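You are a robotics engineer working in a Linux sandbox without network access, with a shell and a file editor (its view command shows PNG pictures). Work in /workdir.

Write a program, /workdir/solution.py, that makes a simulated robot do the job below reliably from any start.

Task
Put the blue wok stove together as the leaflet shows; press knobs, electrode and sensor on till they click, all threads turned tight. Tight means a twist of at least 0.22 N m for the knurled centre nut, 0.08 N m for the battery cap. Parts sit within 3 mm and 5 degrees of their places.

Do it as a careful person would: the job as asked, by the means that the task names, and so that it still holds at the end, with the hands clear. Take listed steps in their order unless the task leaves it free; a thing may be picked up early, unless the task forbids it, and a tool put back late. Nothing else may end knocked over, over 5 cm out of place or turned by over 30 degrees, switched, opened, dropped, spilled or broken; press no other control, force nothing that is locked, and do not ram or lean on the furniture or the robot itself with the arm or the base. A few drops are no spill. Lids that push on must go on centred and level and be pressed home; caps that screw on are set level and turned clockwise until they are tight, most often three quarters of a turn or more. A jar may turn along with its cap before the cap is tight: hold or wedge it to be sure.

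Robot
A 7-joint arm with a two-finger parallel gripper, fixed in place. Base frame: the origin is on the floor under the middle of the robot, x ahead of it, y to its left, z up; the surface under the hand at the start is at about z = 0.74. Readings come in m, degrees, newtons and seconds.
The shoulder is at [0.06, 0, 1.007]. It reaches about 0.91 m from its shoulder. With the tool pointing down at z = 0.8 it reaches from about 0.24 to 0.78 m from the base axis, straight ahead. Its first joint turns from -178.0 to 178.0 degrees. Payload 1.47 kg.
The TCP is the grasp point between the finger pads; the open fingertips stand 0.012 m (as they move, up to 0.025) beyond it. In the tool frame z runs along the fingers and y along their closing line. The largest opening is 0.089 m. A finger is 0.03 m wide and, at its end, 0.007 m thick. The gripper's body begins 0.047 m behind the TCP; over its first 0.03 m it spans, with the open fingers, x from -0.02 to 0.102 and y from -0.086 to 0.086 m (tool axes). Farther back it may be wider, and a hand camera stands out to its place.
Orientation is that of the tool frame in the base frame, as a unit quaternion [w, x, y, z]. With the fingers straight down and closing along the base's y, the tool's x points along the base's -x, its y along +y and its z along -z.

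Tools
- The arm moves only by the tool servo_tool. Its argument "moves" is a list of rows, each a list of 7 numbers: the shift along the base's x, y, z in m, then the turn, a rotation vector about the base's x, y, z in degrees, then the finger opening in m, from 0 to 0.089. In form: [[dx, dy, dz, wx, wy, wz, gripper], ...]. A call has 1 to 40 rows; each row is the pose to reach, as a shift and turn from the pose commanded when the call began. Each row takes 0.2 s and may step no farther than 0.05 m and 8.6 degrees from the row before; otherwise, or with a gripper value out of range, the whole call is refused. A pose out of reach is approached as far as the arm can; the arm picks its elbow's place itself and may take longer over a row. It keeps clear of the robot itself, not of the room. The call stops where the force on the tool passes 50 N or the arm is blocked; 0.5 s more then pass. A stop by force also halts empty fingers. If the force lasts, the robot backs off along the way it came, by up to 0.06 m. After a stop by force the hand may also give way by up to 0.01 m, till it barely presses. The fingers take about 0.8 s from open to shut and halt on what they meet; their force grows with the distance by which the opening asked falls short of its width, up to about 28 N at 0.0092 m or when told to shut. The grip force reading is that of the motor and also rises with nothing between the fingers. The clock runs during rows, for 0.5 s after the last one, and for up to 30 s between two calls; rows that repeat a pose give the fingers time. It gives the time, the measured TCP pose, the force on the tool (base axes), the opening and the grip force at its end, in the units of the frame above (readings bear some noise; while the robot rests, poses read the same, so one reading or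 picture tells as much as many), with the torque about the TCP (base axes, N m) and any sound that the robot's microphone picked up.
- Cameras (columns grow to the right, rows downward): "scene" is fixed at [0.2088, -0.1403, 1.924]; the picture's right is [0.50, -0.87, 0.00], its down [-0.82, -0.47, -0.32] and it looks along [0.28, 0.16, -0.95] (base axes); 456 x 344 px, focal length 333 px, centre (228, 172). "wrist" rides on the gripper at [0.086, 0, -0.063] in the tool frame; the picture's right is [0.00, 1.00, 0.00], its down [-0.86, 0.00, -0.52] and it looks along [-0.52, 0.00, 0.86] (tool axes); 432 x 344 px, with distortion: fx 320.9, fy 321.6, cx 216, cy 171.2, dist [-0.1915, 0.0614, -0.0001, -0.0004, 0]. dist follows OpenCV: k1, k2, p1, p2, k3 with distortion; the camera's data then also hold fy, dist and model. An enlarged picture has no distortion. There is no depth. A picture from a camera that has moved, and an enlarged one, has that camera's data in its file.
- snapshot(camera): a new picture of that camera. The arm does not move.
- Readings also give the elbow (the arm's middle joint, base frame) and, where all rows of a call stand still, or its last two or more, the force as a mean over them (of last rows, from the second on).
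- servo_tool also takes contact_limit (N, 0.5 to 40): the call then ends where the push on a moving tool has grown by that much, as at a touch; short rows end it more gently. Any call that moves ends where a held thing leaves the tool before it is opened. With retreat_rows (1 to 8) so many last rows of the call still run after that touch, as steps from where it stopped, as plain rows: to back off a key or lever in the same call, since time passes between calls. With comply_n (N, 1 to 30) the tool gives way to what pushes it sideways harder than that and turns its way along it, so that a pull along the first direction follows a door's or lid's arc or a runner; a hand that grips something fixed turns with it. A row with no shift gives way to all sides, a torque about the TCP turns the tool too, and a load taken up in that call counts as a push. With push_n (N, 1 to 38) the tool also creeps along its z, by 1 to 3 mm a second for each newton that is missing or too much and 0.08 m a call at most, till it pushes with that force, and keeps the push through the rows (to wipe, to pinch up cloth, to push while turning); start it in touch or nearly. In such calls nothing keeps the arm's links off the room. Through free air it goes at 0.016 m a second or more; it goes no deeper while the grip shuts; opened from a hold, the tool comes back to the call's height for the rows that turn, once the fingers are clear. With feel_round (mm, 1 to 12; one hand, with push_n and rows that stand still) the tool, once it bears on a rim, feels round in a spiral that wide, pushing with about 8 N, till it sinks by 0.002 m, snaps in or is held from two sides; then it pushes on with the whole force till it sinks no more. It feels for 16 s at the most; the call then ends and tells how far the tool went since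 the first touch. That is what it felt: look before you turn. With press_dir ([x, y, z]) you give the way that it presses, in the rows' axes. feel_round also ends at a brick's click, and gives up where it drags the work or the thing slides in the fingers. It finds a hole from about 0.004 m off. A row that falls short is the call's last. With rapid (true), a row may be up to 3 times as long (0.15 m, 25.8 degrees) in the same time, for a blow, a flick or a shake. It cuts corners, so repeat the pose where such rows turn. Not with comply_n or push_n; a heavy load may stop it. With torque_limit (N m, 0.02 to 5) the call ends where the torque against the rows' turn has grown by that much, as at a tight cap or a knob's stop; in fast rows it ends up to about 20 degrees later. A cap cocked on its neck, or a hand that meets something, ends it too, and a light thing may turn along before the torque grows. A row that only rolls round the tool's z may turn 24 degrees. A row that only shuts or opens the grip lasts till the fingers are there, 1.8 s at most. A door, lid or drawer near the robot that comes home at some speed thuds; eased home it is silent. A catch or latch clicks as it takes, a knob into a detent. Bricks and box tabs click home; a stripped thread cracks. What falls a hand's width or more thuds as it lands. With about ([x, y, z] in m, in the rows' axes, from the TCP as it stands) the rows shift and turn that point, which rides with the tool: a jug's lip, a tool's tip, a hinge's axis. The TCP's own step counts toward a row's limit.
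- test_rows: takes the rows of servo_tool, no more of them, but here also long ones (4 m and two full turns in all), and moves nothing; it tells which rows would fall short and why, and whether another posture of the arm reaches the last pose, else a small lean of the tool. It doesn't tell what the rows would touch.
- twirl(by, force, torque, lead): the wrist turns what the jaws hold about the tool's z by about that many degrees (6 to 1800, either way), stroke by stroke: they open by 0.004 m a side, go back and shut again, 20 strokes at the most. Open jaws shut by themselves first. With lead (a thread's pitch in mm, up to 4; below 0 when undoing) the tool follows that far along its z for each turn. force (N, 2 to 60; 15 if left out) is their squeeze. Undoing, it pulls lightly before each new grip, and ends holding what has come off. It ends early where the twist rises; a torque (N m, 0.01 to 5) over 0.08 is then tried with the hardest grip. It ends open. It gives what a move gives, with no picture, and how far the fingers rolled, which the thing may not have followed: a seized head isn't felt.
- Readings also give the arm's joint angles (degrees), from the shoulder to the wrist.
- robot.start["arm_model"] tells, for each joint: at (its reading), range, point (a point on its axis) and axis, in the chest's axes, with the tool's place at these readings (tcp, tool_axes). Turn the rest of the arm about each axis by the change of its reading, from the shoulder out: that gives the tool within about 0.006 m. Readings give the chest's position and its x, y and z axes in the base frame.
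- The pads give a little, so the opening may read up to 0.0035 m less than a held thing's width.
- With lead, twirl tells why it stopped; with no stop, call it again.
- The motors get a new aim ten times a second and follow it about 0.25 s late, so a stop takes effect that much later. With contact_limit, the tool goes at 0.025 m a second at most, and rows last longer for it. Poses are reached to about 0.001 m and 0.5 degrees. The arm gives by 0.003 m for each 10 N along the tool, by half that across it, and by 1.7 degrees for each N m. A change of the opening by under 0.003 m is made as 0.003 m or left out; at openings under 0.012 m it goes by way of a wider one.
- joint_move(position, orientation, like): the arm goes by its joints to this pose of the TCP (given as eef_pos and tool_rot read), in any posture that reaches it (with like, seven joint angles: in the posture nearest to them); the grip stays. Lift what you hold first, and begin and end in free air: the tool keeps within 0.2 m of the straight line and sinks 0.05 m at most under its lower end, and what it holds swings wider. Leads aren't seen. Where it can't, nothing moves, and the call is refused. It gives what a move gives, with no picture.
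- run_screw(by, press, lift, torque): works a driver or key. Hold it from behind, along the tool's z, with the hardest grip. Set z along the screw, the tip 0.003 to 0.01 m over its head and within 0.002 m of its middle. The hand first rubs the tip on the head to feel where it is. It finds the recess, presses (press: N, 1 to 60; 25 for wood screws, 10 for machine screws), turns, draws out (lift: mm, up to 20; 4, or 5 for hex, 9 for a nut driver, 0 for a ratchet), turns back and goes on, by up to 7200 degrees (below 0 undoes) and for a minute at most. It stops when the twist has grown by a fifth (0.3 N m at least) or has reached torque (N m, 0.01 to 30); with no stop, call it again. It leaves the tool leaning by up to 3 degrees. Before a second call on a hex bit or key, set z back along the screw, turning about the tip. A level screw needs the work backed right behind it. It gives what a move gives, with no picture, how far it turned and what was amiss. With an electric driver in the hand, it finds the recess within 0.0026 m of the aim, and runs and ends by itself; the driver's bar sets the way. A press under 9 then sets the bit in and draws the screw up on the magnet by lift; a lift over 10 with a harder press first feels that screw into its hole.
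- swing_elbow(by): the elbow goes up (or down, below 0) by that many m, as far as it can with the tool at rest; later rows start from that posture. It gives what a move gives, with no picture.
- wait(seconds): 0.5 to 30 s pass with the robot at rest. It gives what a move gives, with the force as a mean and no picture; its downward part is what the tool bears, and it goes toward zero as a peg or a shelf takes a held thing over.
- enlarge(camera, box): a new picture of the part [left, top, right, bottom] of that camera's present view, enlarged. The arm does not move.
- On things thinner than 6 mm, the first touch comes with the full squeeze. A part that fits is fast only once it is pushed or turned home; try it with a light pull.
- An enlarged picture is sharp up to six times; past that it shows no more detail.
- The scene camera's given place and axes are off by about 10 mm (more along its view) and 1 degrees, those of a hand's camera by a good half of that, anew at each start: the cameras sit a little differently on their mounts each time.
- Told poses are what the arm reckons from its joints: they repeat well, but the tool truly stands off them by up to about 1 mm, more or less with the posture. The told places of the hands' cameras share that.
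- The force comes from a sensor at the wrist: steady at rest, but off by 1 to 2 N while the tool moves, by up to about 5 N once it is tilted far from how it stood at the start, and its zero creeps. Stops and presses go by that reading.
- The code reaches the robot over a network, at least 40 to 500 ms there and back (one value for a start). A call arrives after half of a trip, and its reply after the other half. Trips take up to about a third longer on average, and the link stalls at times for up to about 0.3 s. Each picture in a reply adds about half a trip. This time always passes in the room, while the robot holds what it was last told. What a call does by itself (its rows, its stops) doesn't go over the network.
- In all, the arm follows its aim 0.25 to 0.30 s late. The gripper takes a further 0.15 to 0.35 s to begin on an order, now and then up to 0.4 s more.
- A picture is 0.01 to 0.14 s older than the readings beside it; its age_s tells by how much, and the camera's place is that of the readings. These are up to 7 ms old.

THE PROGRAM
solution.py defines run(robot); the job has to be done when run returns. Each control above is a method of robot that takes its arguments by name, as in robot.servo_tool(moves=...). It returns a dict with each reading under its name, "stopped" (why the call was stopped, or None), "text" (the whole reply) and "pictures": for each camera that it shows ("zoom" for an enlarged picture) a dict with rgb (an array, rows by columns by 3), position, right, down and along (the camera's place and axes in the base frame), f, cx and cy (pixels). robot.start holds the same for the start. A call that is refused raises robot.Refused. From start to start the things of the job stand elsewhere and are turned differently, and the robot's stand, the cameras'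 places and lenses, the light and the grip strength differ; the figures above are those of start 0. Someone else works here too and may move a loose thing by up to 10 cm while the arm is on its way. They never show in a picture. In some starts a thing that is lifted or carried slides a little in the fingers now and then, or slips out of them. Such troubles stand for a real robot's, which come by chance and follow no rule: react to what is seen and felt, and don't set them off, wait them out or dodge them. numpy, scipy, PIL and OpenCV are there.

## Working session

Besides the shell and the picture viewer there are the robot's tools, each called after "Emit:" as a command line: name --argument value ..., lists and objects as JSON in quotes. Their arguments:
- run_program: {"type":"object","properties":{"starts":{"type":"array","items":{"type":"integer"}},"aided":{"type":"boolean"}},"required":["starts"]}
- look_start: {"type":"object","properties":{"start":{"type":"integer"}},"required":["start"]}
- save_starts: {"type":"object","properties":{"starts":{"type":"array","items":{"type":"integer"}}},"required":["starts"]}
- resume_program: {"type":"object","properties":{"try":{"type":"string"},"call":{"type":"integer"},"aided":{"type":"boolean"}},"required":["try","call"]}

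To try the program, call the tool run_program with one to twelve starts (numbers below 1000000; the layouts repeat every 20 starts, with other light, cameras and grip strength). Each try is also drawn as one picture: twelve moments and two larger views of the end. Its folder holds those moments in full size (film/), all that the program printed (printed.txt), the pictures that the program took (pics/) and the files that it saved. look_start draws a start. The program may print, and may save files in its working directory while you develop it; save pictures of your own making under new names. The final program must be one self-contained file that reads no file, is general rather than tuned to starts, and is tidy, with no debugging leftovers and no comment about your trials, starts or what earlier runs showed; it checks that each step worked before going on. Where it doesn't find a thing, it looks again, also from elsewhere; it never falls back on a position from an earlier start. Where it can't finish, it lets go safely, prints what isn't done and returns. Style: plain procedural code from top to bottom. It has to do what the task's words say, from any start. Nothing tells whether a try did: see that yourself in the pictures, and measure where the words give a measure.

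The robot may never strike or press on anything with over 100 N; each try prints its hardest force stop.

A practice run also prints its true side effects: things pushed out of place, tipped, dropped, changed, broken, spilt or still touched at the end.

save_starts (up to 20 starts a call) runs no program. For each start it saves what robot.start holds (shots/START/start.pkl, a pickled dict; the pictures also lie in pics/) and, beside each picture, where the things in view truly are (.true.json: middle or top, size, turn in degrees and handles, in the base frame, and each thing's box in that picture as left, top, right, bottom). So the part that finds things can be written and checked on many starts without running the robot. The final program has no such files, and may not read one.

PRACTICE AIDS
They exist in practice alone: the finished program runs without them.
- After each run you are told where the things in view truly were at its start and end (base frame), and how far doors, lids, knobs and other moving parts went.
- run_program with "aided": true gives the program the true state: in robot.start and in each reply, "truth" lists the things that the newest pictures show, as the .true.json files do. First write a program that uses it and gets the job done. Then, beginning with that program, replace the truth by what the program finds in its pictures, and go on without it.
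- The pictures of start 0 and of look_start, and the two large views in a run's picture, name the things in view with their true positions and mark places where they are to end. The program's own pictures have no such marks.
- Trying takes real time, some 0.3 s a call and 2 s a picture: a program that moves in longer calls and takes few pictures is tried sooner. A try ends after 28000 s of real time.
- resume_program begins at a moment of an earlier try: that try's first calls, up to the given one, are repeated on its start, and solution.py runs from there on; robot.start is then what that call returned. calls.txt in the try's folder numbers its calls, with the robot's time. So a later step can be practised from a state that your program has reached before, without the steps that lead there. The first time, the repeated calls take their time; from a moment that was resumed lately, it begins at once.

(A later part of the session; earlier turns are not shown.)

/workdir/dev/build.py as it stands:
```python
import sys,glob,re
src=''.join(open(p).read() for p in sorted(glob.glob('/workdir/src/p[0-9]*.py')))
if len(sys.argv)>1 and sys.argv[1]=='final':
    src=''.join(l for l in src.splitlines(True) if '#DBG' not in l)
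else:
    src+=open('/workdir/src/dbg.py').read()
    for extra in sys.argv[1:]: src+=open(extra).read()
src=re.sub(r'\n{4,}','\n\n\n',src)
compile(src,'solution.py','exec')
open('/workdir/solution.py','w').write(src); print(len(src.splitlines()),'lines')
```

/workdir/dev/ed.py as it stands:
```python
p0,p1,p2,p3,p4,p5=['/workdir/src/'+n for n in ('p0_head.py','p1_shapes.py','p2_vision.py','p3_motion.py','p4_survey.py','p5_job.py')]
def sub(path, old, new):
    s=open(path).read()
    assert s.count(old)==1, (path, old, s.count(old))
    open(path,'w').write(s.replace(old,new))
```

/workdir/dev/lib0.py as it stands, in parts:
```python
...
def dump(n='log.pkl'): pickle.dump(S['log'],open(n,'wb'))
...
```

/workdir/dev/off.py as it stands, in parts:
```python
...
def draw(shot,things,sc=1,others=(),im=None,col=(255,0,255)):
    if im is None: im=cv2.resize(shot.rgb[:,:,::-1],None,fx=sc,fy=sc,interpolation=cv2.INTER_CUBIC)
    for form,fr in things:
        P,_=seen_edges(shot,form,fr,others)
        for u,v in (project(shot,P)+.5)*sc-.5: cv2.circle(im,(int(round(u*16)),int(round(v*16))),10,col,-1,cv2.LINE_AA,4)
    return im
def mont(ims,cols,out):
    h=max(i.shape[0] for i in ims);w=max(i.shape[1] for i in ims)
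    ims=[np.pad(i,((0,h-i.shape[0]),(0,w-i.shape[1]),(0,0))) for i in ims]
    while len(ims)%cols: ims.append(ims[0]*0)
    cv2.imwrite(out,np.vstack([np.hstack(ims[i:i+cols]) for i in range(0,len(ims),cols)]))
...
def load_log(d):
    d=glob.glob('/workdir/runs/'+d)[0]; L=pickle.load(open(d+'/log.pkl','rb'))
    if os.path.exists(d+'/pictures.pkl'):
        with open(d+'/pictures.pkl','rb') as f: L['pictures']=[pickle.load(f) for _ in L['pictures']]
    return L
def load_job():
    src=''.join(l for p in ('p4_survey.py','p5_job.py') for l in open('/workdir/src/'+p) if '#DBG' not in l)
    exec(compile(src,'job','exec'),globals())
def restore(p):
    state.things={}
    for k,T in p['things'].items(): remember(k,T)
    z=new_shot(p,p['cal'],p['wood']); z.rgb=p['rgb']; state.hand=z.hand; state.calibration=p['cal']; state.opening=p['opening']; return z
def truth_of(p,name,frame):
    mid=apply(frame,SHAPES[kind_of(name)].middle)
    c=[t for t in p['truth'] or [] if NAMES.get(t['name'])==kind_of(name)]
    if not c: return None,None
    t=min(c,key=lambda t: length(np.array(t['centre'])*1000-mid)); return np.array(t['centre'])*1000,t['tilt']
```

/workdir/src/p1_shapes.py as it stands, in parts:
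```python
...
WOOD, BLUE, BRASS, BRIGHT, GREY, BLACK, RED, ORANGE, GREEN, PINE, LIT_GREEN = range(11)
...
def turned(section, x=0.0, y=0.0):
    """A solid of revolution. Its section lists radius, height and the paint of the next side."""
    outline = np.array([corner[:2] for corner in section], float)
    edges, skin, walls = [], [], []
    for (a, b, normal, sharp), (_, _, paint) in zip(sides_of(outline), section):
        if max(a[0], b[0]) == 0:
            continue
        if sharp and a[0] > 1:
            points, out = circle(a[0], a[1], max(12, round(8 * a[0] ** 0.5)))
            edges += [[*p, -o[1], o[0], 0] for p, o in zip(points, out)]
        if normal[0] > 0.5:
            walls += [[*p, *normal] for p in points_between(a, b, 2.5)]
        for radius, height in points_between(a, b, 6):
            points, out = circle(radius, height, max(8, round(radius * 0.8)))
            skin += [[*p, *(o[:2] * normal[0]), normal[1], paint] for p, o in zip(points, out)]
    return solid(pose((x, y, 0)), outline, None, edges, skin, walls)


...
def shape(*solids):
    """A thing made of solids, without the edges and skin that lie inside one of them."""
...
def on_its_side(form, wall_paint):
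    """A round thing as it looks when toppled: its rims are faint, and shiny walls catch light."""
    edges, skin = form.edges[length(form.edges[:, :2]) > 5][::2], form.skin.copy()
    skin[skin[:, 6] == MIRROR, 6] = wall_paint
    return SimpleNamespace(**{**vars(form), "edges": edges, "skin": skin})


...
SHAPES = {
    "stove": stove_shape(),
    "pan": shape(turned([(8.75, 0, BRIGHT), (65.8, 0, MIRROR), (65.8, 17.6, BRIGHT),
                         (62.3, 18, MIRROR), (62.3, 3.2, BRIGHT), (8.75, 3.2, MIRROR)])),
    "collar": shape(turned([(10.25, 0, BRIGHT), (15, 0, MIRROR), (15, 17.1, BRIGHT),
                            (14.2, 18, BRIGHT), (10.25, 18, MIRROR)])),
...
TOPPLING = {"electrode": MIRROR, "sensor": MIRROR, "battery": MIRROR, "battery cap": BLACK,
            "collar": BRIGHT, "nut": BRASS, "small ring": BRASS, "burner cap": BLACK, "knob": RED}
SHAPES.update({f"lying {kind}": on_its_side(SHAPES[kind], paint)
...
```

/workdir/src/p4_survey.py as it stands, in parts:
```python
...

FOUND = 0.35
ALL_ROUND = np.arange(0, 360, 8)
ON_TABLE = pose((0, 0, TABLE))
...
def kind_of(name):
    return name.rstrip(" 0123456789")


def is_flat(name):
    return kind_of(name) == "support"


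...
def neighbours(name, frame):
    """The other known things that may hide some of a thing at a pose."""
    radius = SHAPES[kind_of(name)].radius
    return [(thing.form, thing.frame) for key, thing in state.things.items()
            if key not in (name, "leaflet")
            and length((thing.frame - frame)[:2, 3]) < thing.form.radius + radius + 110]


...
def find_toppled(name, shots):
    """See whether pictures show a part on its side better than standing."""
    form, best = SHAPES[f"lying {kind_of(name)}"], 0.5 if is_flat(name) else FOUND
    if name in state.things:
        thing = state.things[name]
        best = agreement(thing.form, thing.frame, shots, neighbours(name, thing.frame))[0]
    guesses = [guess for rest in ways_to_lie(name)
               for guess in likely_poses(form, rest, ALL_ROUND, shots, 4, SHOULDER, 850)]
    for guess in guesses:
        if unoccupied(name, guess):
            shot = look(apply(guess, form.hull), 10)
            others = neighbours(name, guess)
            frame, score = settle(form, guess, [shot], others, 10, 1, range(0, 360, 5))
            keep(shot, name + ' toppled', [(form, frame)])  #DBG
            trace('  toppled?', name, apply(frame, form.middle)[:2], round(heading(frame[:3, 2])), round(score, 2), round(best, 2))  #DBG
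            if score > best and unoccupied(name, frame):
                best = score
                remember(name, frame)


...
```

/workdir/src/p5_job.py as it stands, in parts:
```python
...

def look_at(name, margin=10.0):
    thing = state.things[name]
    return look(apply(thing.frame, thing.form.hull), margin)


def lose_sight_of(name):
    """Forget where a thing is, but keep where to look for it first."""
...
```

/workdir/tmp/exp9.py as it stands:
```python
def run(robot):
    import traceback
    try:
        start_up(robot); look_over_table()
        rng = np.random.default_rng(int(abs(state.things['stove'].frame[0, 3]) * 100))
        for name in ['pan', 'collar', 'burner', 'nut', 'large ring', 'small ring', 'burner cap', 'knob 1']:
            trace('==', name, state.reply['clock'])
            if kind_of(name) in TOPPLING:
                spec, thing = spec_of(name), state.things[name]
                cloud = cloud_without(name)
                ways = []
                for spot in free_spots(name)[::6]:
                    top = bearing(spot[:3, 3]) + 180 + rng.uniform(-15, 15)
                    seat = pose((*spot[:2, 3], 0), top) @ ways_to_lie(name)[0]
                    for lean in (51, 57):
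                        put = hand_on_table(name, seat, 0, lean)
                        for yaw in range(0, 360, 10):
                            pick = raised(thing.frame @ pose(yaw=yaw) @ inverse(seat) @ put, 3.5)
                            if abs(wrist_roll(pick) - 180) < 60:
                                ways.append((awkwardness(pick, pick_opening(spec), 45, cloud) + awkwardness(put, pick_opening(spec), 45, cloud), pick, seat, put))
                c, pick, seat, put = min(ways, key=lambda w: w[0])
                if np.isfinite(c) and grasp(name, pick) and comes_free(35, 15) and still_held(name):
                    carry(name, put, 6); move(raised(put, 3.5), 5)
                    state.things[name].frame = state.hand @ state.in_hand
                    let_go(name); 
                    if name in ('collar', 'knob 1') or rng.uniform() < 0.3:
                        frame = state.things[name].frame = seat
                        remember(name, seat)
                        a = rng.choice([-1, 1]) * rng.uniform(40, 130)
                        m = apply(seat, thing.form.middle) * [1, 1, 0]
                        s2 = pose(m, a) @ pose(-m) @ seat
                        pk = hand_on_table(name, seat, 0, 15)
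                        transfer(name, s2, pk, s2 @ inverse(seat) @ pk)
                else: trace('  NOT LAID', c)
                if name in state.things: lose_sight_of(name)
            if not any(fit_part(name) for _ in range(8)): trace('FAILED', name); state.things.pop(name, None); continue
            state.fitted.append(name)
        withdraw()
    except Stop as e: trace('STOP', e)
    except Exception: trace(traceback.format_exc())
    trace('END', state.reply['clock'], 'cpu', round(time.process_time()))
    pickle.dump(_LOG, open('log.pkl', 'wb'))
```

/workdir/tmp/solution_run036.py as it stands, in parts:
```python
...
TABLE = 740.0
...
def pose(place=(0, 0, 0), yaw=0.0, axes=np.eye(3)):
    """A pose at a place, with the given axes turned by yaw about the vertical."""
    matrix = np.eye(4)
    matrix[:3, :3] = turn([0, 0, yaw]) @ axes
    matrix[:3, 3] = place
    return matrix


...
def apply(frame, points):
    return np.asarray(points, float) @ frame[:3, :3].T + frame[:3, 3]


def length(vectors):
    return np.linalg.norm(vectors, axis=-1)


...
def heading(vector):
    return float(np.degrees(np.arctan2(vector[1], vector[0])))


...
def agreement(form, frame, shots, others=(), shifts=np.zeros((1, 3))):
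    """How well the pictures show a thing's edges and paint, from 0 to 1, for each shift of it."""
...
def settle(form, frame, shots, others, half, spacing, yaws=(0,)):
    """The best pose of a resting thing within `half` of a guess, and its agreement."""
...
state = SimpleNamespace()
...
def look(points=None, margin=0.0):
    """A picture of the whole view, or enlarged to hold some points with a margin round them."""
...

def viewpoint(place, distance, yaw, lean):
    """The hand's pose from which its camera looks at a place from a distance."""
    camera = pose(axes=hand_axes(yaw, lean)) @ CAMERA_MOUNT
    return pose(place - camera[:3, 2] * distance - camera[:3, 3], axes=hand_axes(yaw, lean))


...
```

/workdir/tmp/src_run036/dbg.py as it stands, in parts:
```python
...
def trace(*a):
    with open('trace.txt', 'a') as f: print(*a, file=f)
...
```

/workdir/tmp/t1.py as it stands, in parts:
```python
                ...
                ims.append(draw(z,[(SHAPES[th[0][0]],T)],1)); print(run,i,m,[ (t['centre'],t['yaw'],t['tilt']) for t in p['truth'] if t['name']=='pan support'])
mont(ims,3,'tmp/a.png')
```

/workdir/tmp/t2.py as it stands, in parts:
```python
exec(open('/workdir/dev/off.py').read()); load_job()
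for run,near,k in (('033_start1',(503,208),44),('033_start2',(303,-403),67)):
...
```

```bash
cd /workdir && cat > dev/rec.sh <<'E'
#!/bin/bash
for d in runs/$1_start*; do echo "#### $d"; grep -v "^ *stove\|travel\|  view\|calibrated\|held \[\|slide \[\|  side \|  last\|plan \|hover\|  down \|  shut\|lowered\|started\|screwed\|fast after\|pushed\|snap" $d/trace.txt | awk '/^== /{f=1} f' | awk '!/toppled\?/ || ($(NF-1)>0.3)' | sed 's/TRUE.*//; s/(array//g; s/  */ /g' | cut -c1-${W:-125} | uniq | awk -v n=${N:-14} '/^==/{c=0} c++<n' | grep -v "^== \(pan\|burner [0-9]\|large\)"; done
E
chmod +x dev/rec.sh; N=11 dev/rec.sh 038
```

```text
#### runs/038_start152
 ended [-0.29 -0.46 0. ] 0.3 0.72 
== collar 92.4
 LOST collar [524.25 284.14 755. ] [([533., 280., 14.]), 'tilt', 90)]
 found collar []
 toppled? collar [532.39 278.3 ] 154 0.43 0.35
 STAND UP (90, array([427.34, 260.2 ]), 15, 3.0) 124
 NOT ARRIVED [-0.37 -0.13 -0. 0.6 0.25 -0.2 ] [6.9, 7.5, 26.2, 148.0, -11.2, 10.4, 7.7]
 STAND UP (0, array([420., 270.]), 51, 2.5) -180
 LOST collar [420. 270. 743.5] []
 found collar [([422.02, 267.4 , 0. ]), 0.87)]
 toppled? collar [502.16 645.85] -4 0.48 0.87
 ended [ 0.36 -0.37 0. ] 0.9 0.48 
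 stopped: stopped in row 8: the held thing left the tool; the commanded pose is now the measured one [-0.5 -0.9 0.2]
 LOST burner [535.51 26.64 833.43] [([534., 28., 81.]), 'tilt', 0)]
 found burner []
 ended [ 0. 0.39 -0. ] 0.6 0.79 
 ended [ 0.01 -0.16 -0. ] 0.5 0.7 
== nut 378.7
 LOST nut [496.62 272.19 762.09] [([469., 255., 10.]), 'tilt', 180)]
 found nut [([469.12, 254.24, 0. ]), 0.73)]
FAILED nut
 ended [ 0.6 -0.62 0. ] 0.1 0.82 
== small ring 987.6
 LOST small ring [425.86 300.27 768. ] [([416., 293., 27.]), 'tilt', 90)]
 found small ring []
 found nut [([454.08, 242.92, 0. ]), 0.62), ([454.08, 242.92, 0. ]), 0.62)]
 toppled? small ring [416.72 293.02] -145 0.58 0.35
 STAND UP (0, array([390., 360.]), 57, 11.1) 176
 stopped: stopped in row 7: the held thing left the tool; the commanded pose is now the measured one [ 0.8 -3. -0.5]
 LOST small ring [425.06 299.77 799.72] [([401., 285., 10.]), 'tilt', 180)]
 found small ring [([402.44, 285.11, 0. ]), 0.93)]
 ended [ 0.14 0.6 -0. ] 0.1 0.7 
== burner cap 1111.7
 LOST burner cap [587.57 257.14 764.15] [([584., 254., 21.]), 'tilt', 79)]
 found burner cap []
 toppled? burner cap [569.28 649.28] -179 0.35 0.35
 found burner cap []
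 toppled? burner cap [ 72.03 -529.02] -66 0.36 0.35
 STAND UP (90, array([380.31, 350.82]), 30, 6.1) 23
 LOST burner cap [ 68.84 -521.82 761. ] [([584., 254., 21.]), 'tilt', 79)]
 found burner cap []
 toppled? burner cap [586.76 255.83] -155 0.32 0.35
 found burner cap []
== knob 1 1596.5
 LOST knob 1 [ 637.32 -201.73 756.7 ] [([ 634., -191., 16.]), 'tilt', 88)]
 found knob 1 [([ 635.9 , -197.88, 0. ]), 0.39), ([ 635.9 , -197.88, 0. ]), 0.39)]
 found burner cap []
 toppled? knob 1 [ 634.84 -191.44] 103 0.35 0.39
 LOST knob 1 [ 635.9 -197.88 740. ] [([ 634., -191., 16.]), 'tilt', 88), ([ 448., -385., 11.]), 'tilt', 0)]
 found knob 1 [([ 635.64, -198.01, 0. ]), 0.4), ([ 635.64, -198.01, 0. ]), 0.4)]
 found burner cap []
 toppled? knob 1 [ 634.79 -191.3 ] 103 0.36 0.4
 LOST knob 1 [ 635.64 -198.01 740. ] [([ 634., -191., 16.]), 'tilt', 88), ([ 448., -385., 11.]), 'tilt', 0)]
 found knob 1 [([ 635.56, -198.14, 0. ]), 0.4), ([ 635.56, -198.14, 0. ]), 0.4)]
#### runs/038_start19
 ended [-0.72 -0.53 0. ] 0.2 0.68 
== collar 81.1
 NOT ARRIVED [ 17.7 0.46 -63.37 18.76 -0.13 -70.95] [73.9, 81.9, -97.3, 66.0, -93.5, -85.2, 175.5]
 EASE DOWN 27.7
 LOST collar [507.34 376.47 755.03] [([503., 384., 14.]), 'tilt', 90)]
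 found collar []
 toppled? collar [502.33 383.43] 9 0.45 0.35
 STAND UP (90, array([411.5 , 336.22]), 30, 4.0) -32
 STAND UP (0, array([405., 330.]), 51, 2.5) -180
 LOST collar [405. 330. 743.5] []
 found collar [([401.32, 330.35, 0. ]), 0.86)]
 ended [-0.55 -0.04 -0. ] 0.7 0.54 
 ended [-0.46 0.27 -0. ] 0.7 0.75 
== nut 272.5
 LOST nut [437.45 377.87 759.08] [([429., 371., 16.]), 'tilt', 90)]
 found nut [([429.59, 370.22, 0. ]), 0.36), ([429.59, 370.22, 0. ]), 0.36)]
 toppled? nut [427.84 371.15] -136 0.36 0.36
 LOST nut [425.08 368.05 740. ] [([441., 381., 16.]), 'tilt', 90)]
 found nut []
 toppled? nut [440.05 381.31] -134 0.32 0.35
 found nut []
 toppled? nut [440.11 381.05] -134 0.31 0.35
 found nut [([442.49, 380.52, 0. ]), 0.38), ([442.49, 380.52, 0. ]), 0.38)]
 LOST nut [437.93 377.79 740. ] [([449., 386., 16.]), 'tilt', 90)]
#### runs/038_start3
 ended [-1.18 0.25 -0. ] 0.5 0.7 
== collar 99.1
 LOST collar [420.83 288.46 755. ] [([414., 295., 14.]), 'tilt', 90)]
 found collar []
 toppled? collar [414.12 294.79] -36 0.53 0.35
 STAND UP (90, array([472.62, 259.8 ]), 15, 3.4) -77
 STAND UP (0, array([450., 255.]), 51, 2.8) -180
 LOST collar [450. 255. 743.5] []
 found collar [([449.71, 257.76, 0. ]), 0.94)]
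 toppled? collar [541.66 645.32] -179 0.34 0.94
 ended [ 0.33 0.17 -0. ] 0.8 0.46 
 ended [-0.53 -0.35 -0. ] 0.4 0.71 
== nut 326.2
 LOST nut [408.28 303.3 760.11] [([399., 296., 16.]), 'tilt', 90)]
 found nut []
 toppled? nut [399.29 294.96] -142 0.32 0.35
 found nut []
 toppled? nut [399.31 294.9 ] -142 0.33 0.35
 found nut []
 toppled? nut [399.13 295.38] -142 0.32 0.35
 found nut []
 toppled? nut [399.54 294.05] -143 0.33 0.35
 found nut []
 ended [ 0.38 -0.05 -0. ] 0.0 0.83 
== small ring 802.5
 NOT LAID inf
 LOST small ring [744.4 195.65 740. ] [([745., 196., 10.]), 'tilt', 0)]
 found small ring [([744.62, 195.51, 0. ]), 0.85)]
 ended [ 0.74 -0.35 -0. ] 0.1 0.82 
== burner cap 857.8
 NOT LAID inf
 LOST burner cap [ 793.64 -224.28 740. ] [([ 793., -224., 8.]), 'tilt', 0)]
 found burner cap [([ 793.78, -224.11, 0. ]), 0.63), ([ 793.78, -224.11, 0. ]), 0.63)]
 ended [ 0.98 -0.15 -0. ] 0.2 0.7 
== knob 1 906.1
 NOT ARRIVED [ -3.14 -0.38 -7.75 22.8 0.24 -84.29] [-91.0, -89.4, 82.7, 97.0, -90.3, -81.9, 175.2]
 EASE DOWN 31.9
 LOST knob 1 [456.59 312.32 755.98] [([454., 328., 16.]), 'tilt', 88), ([ 491., -172., 11.]), 'tilt', 0)]
 found knob 1 []
 toppled? knob 1 [454.33 326.9 ] 179 0.46 0.35
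 STAND UP (90, array([428.53, 291.75]), 15, 2.9) 140
 STAND UP (0, array([420., 270.]), 57, 2.6) -180
 LOST knob 1 [420. 270. 743.5] [([419., 270., 11.]), 'tilt', 0), ([ 491., -172., 11.]), 'tilt', 0)]
 found knob 1 [([419.34, 269.43, 0. ]), 0.7)]
END 1126.1 cpu 113
#### runs/038_start8
 ended [-0.99 0.17 -0. ] 0.3 0.74 
== collar 107.5
 LOST collar [550.13 21.47 755. ] [([546., 31., 14.]), 'tilt', 90)]
 found collar []
 toppled? collar [546.24 30.85] -62 0.54 0.35
 toppled? collar [834.7 150.87] -53 0.39 0.54
 STAND UP (90, array([518.98, -30.6 ]), 30, 3.3) -67
 STAND UP (0, array([510., -30.]), 57, 2.5) -180
 LOST collar [510. -30. 743.5] [([508., -30., 9.]), 'tilt', 180)]
 found collar [([508.33, -30.68, 0. ]), 0.91)]
 toppled? collar [ 747.01 -380.05] -135 0.35 0.91
 ended [ 0.57 -0.23 -0. ] 0.7 0.48 
 NOT ARRIVED [ 0.06 0.1 0.67 -0.52 0.47 -0.16] [-39.4, 27.9, -26.1, 109.1, 15.9, 46.1, -9.1]
 ended [-0.17 0.61 0. ] 0.3 0.76 
== nut 360.0
 NOT LAID inf
 LOST nut [ 20.91 -670.92 740. ] [([ 22., -671., 10.]), 'tilt', 0)]
 found nut [([ 21.46, -670.81, 0. ]), 0.92)]
 ended [ 0.21 -0.35 -0. ] 0.1 0.59 
 ended [-0.32 0.18 0. ] 0.4 0.81 
== small ring 724.1
 LOST small ring [557.97 -0.58 771.55] [([548., -3., 27.]), 'tilt', 90)]
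 found small ring []
 toppled? small ring [547.98 -3.25] 176 0.66 0.35
 STAND UP (0, array([510., 0.]), 51, 2.6) 176
 LOST small ring [510. 0. 743.5] [([510., 1., 10.]), 'tilt', 0)]
 found small ring [([509.84, 0.18, 0. ]), 0.92)]
 ended [-0.59 0.7 -0. ] 0.3 0.8 
== burner cap 870.7
 NOT LAID inf
 LOST burner cap [ 323.39 -714.18 740. ] [([ 324., -714., 8.]), 'tilt', 0)]
 found burner cap [([ 323.7 , -714.41, 0. ]), 0.71)]
 LOST burner cap [ 323.7 -714.41 740. ] [([ 283., -641., 8.]), 'tilt', 0)]
 found burner cap [([ 281.98, -641.17, 0. ]), 0.64), ([ 281.98, -641.17, 0. ]), 0.64)]
 ended [ 0.51 -0.13 -0. ] 0.4 0.73 
== knob 1 944.0
 LOST knob 1 [611.92 95.22 756.7 ] []
 found knob 1 []
 toppled? knob 1 [605.77 101.47] -46 0.35 0.35
 STAND UP (90, array([520.78, 61.44]), 30, 3.4) -57
 STAND UP (0, array([510., 60.]), 51, 2.5) 180
 LOST knob 1 [510. 60. 743.5] []
 found knob 1 [([507.59, 60.73, 0. ]), 0.85)]
FAILED knob 1
END 2305.3 cpu 106
```

```bash
cd /workdir && cat > tmp/t3.py <<'E'
exec(open('/workdir/dev/off.py').read()); load_job()
ims=[]; cases=[]
for run in ('038_start152','038_start19','038_start3','038_start8'):
    L=load_log(run); seen={}
    for i,label,th in L['kept']:
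        if 'toppled' in label:
            name=label[:-8]; T=th[0][1]; form=SHAPES[th[0][0]]; p=L['pictures'][i]
            c,t=truth_of(p,name,T)
            true=c is not None and length(c[:2]-apply(T,form.middle)[:2])<8
            cases.append((run,name,p,T,t if true else None))
            if true and 60<t<120 and seen.get(name,0)<1:
                z=restore(p); seen[name]=1
                im=draw(z,[(form,T)],1); cv2.putText(im,'%s %.2f'%(name,agreement(form,T,[z])[0]),(5,20),0,.7,(0,255,255),2); ims.append(im[40:-40,70:-70] if 0 else im)
pickle.dump(cases,open('tmp/lying.pkl','wb'))
mont([cv2.resize(i,None,fx=.8,fy=.8,interpolation=cv2.INTER_AREA) for i in ims],4,'tmp/a.png'); print(len(cases))
E
python3 tmp/t3.py
```

```text
196
```

View /workdir/tmp/a.png

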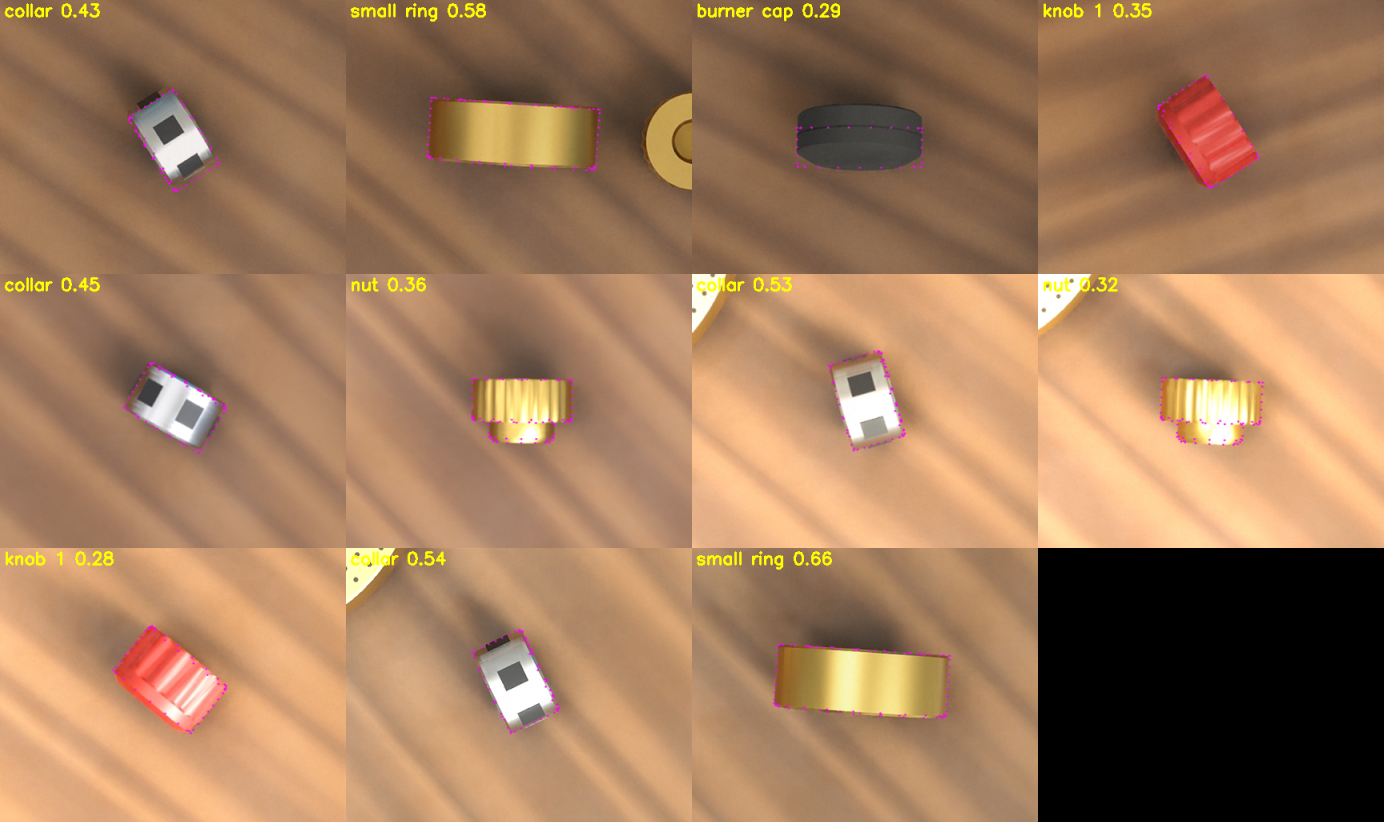

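```bash
cd /workdir && cat > tmp/t4.py <<'E'
exec(open('/workdir/dev/off.py').read()); load_job()
cases=pickle.load(open('tmp/lying.pkl','rb'))
from collections import defaultdict
R=defaultdict(list)
for run,name,p,T,t in cases:
    z=restore(p); k=kind_of(name); form=SHAPES['lying '+k]; others=neighbours(name,T)
    s=agreement(form,T,[z],others)[0]
    m=apply(T,form.middle)
    _,st=settle(SHAPES[k],pose((*m[:2],TABLE)),[z],others,10,1)
    R[k,'false' if t is None else 'lying' if 60<t<120 else 'standing%d'%round(t/180)].append((round(s,2),round(st,2)))
for k in sorted(R): print(k,len(R[k]),' '.join('%.2f/%.2f'%x for x in sorted(set(R[k]),reverse=True)[:12]))
E
python3 tmp/t4.py; grep -h "toppled?" runs/035*/trace.txt | awk '{print $2,$(NF-1),$NF}' | sort | awk '$2>0.28' | tr '\n' ';'
```

```text
('burner cap', 'false') 91 0.36/0.13 0.35/0.09 0.32/0.11 0.31/0.14 0.31/0.13 0.31/0.11 0.29/0.10 0.28/0.10 0.28/0.09 0.28/0.07 0.27/0.12 0.27/0.11
('burner cap', 'lying') 14 0.37/0.22 0.33/0.17 0.33/0.14 0.32/0.18 0.29/0.15 0.29/0.13 0.29/0.09 0.28/0.15 0.25/0.16 0.25/0.15 0.24/0.15
('burner cap', 'standing0') 4 0.23/0.75 0.21/0.71 0.16/0.72 0.12/0.68
('collar', 'false') 7 0.48/0.29 0.39/0.08 0.35/0.05 0.34/0.18 0.16/0.07 0.14/0.07 0.06/0.05
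('collar', 'lying') 4 0.54/0.15 0.53/0.11 0.45/0.13 0.43/0.11
('knob', 'false') 28 0.35/0.24 0.24/0.08 0.18/0.10 0.15/0.77 0.15/0.17 0.13/0.05 0.12/0.12 0.11/0.17 0.10/0.17 0.10/0.13 0.09/0.12 0.09/0.11
('knob', 'lying') 10 0.46/0.27 0.37/0.25 0.37/0.24 0.36/0.25 0.36/0.24 0.35/0.24 0.35/0.23 0.28/0.21
('knob', 'standing0') 1 0.14/0.66
('nut', 'false') 3 0.12/0.11 0.07/0.33 0.06/0.02
('nut', 'lying') 18 0.36/0.24 0.35/0.22 0.33/0.27 0.33/0.25 0.32/0.25 0.32/0.24 0.32/0.22 0.32/0.20 0.31/0.22 0.31/0.18 0.28/0.20 0.27/0.19
('nut', 'standing0') 2 0.22/0.71 0.14/0.88
('nut', 'standing1') 1 0.21/0.44
('small ring', 'false') 11 0.28/0.04 0.28/0.03 0.10/0.24 0.09/0.16 0.07/0.11 0.06/0.02 0.05/0.12 0.05/0.01 0.04/0.08 0.03/0.92
('small ring', 'lying') 2 0.66/0.05 0.58/0.05
battery 0.33 0.41;battery 0.41 0.35;battery 0.53 0.44;battery 0.59 0.61;battery 0.6 0.35;battery 0.61 0.35;electrode 0.29 0.35;electrode 0.37 0.35;electrode 0.46 0.68;electrode 0.57 0.35;electrode 0.66 0.35;electrode 0.66 0.35;electrode 0.67 0.35;electrode 0.68 0.35;sensor 0.36 0.35;sensor 0.36 0.35;sensor 0.46 0.35;sensor 0.47 0.35;sensor 0.53 0.35;sensor 0.58 0.35;
```

```bash
cd /workdir && awk '/== knob 1/{f=1} f' runs/038_start8/trace.txt | grep -v "travel\|stove" | sed -n '1,46p' | cut -c1-150 | grep -v "toppled?.* 0\.[012]\|  down\|  shut"; cat > tmp/t5.py <<'E'
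exec(open('/workdir/dev/off.py').read()); load_job()
ims=[]
for run,pre in (('038_start8','knob 1'),('038_start152','nut'),('038_start152','small ring')):
    L=load_log(run); ks=[k for k in L['kept'] if k[1].startswith(pre) and ('hover' in k[1])]
    for i,label,th in ks[1:5] if pre=='knob 1' else ks[1:3]:
        z=restore(L['pictures'][i]); im=draw(z,[(SHAPES[th[0][0]],th[0][1])],1); cv2.putText(im,label,(5,20),0,.7,(0,255,255),2); ims.append(im)
mont([cv2.resize(i,None,fx=.8,fy=.8,interpolation=cv2.INTER_AREA) for i in ims],4,'tmp/a.png')
E
python3 tmp/t5.py
```

```text
== knob 1 944.0
  hover [0.18 0.69 0.  ] 0.61 
  held [-0.48  2.03] free [ 2.14  0.11 -3.3   0.15 -0.31 -0.11] 0.43
  hover [-0.   -3.27  0.  ] 0.59 
  held [0.   0.27] free [ 0.26 -0.    0.22 -0.05 -2.6   0.18] 0.55
  slide [ 0.12  0.01 -0.05 -0.01 -0.27 -0.01] 0.63 0.63 
  LOST knob 1 [611.92  95.22 756.7 ] []
  found knob 1 []
  toppled? knob 1 [605.77 101.47] -46 0.35 0.35
  STAND UP (90, array([520.78,  61.44]), 30, 3.4) -57
  hover [-0.   -0.03 -0.  ] 0.57 
  held [0.   0.29] free [-2.53 -0.31  2.35 -0.22  0.44 -0.4 ] 0.53
  slide [-1.01 -0.26  1.13 -0.27 -0.58 -0.48] 0.55 0.59 
  STAND UP (0, array([510.,  60.]), 51, 2.5) 180
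  hover [-0.   -1.06  0.  ] 0.35 
  held [0.   0.65] free [ 0.66 -0.02 -1.02 -0.48  1.46  0.4 ] 0.26
  slide [ 1.44  0.1  -2.57  0.63 -0.4  -0.53] 0.29 0.3 
  LOST knob 1 [510.   60.  743.5] []
  found knob 1 [(array([507.59,  60.73,   0.  ]), 0.85)]
  plan knob 1 [0.0, 0.0, 0.0, 182.0, 179.0, 25.0, 11.5] 4.4
  hover [-2.52 -0.33  0.  ] 0.62 
  held [-1.37 -0.57] free [ 3.74  0.01 -2.33  0.24 -2.3   0.  ] 0.54
  slide [ 0.11 -0.01 -0.18  0.1   0.06  0.01] 0.56 0.56 
  lowered [0. 0. 0.] [ 0.48 -0.49] 12.6 [-0.5 -0.2  0.1]
  slide [ 0.43 -0.07 -0.47  0.07 -1.47  0.  ] 0.52 0.53 
  lowered [0. 0. 0.] [0.54 0.32] 12.8 [-0.9  0.1  0.4]
  slide [ 0.06 -0.01 -0.1   0.09 -0.89  0.02] 0.52 0.5 
  lowered [-1.2 -0.4  0. ] [0.62 0.02] 12.8 [-1.4 -0.2  0.9]
  slide [ 0.27  0.   -0.21 -0.03 -4.09  0.  ] 0.52 0.52 
```

View /workdir/tmp/a.png

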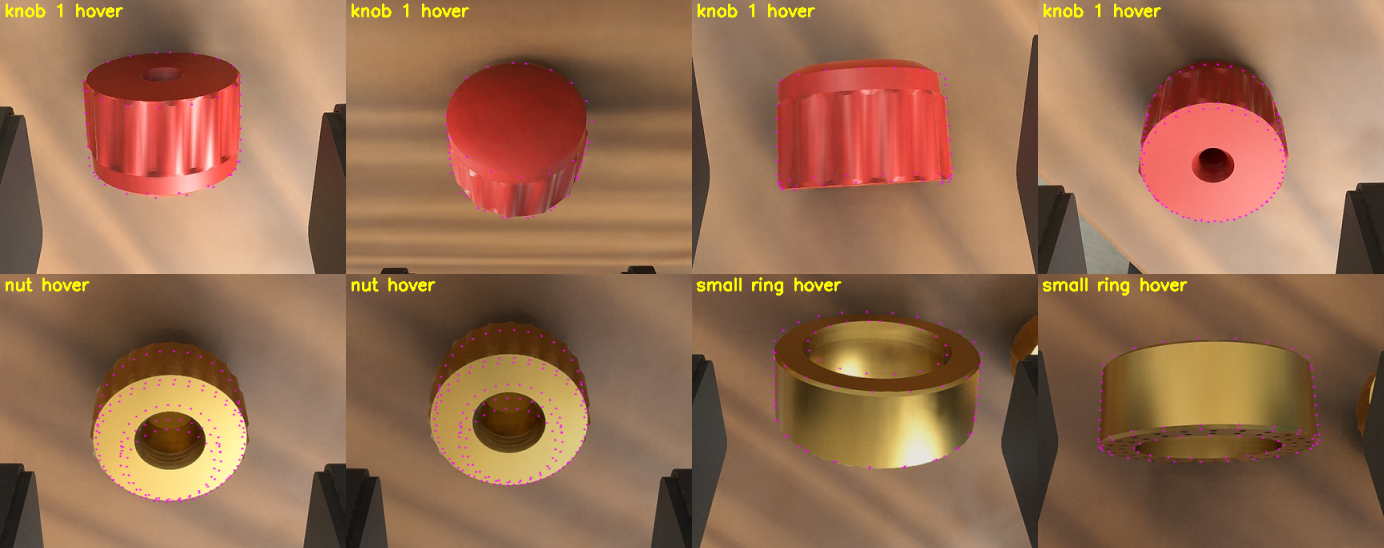

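```bash
cd /workdir && cat > tmp/e.py <<'E'
exec(open('/workdir/dev/ed.py').read())
sub(p1,'        if normal[0] > 0.5:\n','        if normal[0] > 0.05:\n')
E
python3 tmp/e.py; cat > tmp/t6.py <<'E'
exec(open('/workdir/dev/off.py').read()); load_job()
cases=pickle.load(open('tmp/lying.pkl','rb'))
alt=on_its_side(shape(turned([(0,0,RED),(16.9,0,RED),(16.9,16.3,RED),(15.6,16.5,RED),(15.6,19.7,RED),(8,21.5,RED),(0,22,RED)])),RED)
ims=[]; seen=set()
for run,name,p,T,t in cases:
    k=kind_of(name)
    if k not in('knob','nut'): continue
    z=restore(p); f0=SHAPES['lying '+k]; m=apply(T,f0.middle)
    if agreement(f0,T,[z])[0]<0.25: continue
    key=(run,k,round(heading(T[:3,2])/30))
    if key in seen: continue
    seen.add(key); out=[]
    for form in ([f0,alt] if k=='knob' else [f0]):
        r=[settle(form,pose(m*[1,1,0],a)@pose(-m*[1,1,0])@T,[z],(),10,1,range(-20,21,5)) for a in (0,180)]
        b=settle(form,T,[z],(),10,1,range(0,360,5))
        out.append('%d:%.2f %d:%.2f all->%d'%(heading(r[0][0][:3,2]),r[0][1],heading(r[1][0][:3,2]),r[1][1],heading(b[0][:3,2])))
    print(run,k,out)
    if k=='knob': ims.append(draw(z,[(form,b[0])],2)[170:-170,230:-230])
mont(ims,4,'tmp/a.png')
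E
python3 tmp/t6.py
```

```text
038_start152 knob ['103:0.44 -76:0.35 all->103', '102:0.38 -76:0.25 all->102']
038_start152 knob ['-76:0.36 103:0.43 all->103', '-76:0.28 102:0.39 all->102']
038_start19 nut ['-135:0.35 44:0.23 all->-135']
038_start19 nut ['-134:0.32 45:0.22 all->-134']
038_start19 nut ['43:0.27 -136:0.22 all->43']
038_start3 nut ['-142:0.32 37:0.22 all->-142']
038_start3 knob ['-1:0.30 178:0.35 all->178', '-1:0.22 178:0.30 all->178']
038_start3 knob ['179:0.46 -1:0.40 all->179', '177:0.44 -2:0.30 all->177']
038_start8 knob ['-45:0.36 134:0.44 all->134', '-45:0.28 133:0.39 all->133']
```

View /workdir/tmp/a.png

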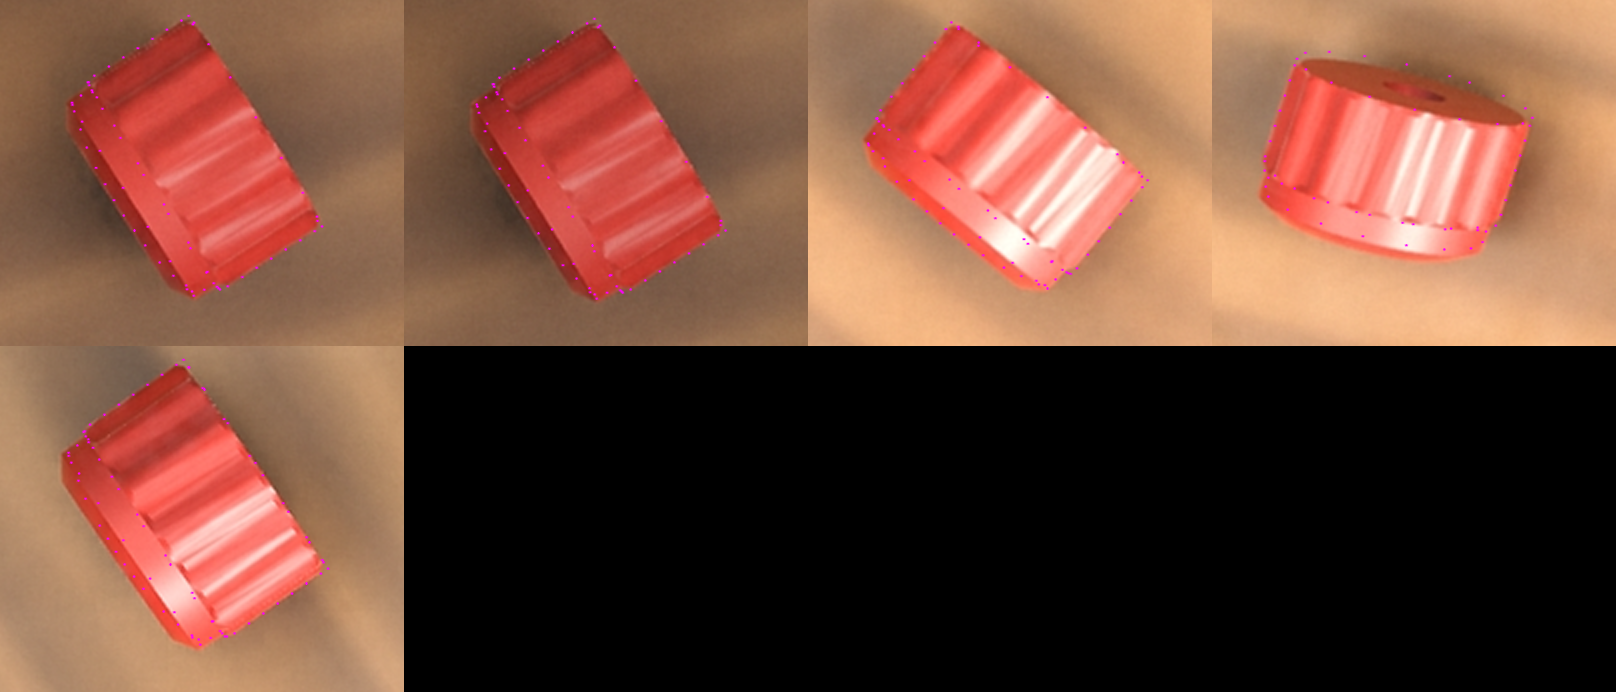

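```bash
cd /workdir && cat > tmp/e.py <<'E'
exec(open('/workdir/dev/ed.py').read())
sub(p1,'''"collar": BRIGHT, "nut": BRASS, "small ring": BRASS, "burner cap": BLACK, "knob": RED}''','''"collar": BRIGHT, "nut": BRASS, "knob": RED}''')
sub(p4,'''FOUND = 0.35
''','''# The agreement from which a thing counts as found. Knurled parts show less well on their sides,
# and many dark strips look a little like a fallen support.
FOUND = 0.35
FOUND_LYING = {"nut": 0.25, "knob": 0.25, "support": 0.5}
''')
sub(p4,'''    form, best = SHAPES[f"lying {kind_of(name)}"], 0.5 if is_flat(name) else FOUND
    if name in state.things:
        thing = state.things[name]
        best = agreement(thing.form, thing.frame, shots, neighbours(name, thing.frame))[0]
''','''    form, best = SHAPES[f"lying {kind_of(name)}"], FOUND_LYING.get(kind_of(name), FOUND)
    if name in state.things:
        thing = state.things[name]
        others = neighbours(name, thing.frame)
        best = max(best, settle(thing.form, thing.frame, [look_at(name)], others, 3, 1)[1])
''')
sub(p5,'''def look_at(name, margin=10.0):
    thing = state.things[name]
    return look(apply(thing.frame, thing.form.hull), margin)


''','')
sub(p3,'''def viewpoint(place, distance, yaw, lean):''','''def look_at(name, margin=10.0):
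    thing = state.things[name]
    return look(apply(thing.frame, thing.form.hull), margin)


def viewpoint(place, distance, yaw, lean):''')
E
python3 tmp/e.py; sed -i "s/for name in \['pan', 'collar', 'burner', 'nut', 'large ring', 'small ring', 'burner cap', 'knob 1'\]:/for name in ['pan', 'collar', 'burner', 'nut', 'knob 1', 'knob 2', 'battery', 'battery cap']:/; s/if kind_of(name) in TOPPLING:/if kind_of(name) in TOPPLING and name != 'battery':/; s/range(8)):/range(5)):/; s/move(raised(put, 3.5), 5)/move(raised(put, 0.5), 2, contact_limit=5)/" tmp/exp9.py; python3 dev/build.py tmp/exp9.py
```

```text
2175 lines
```

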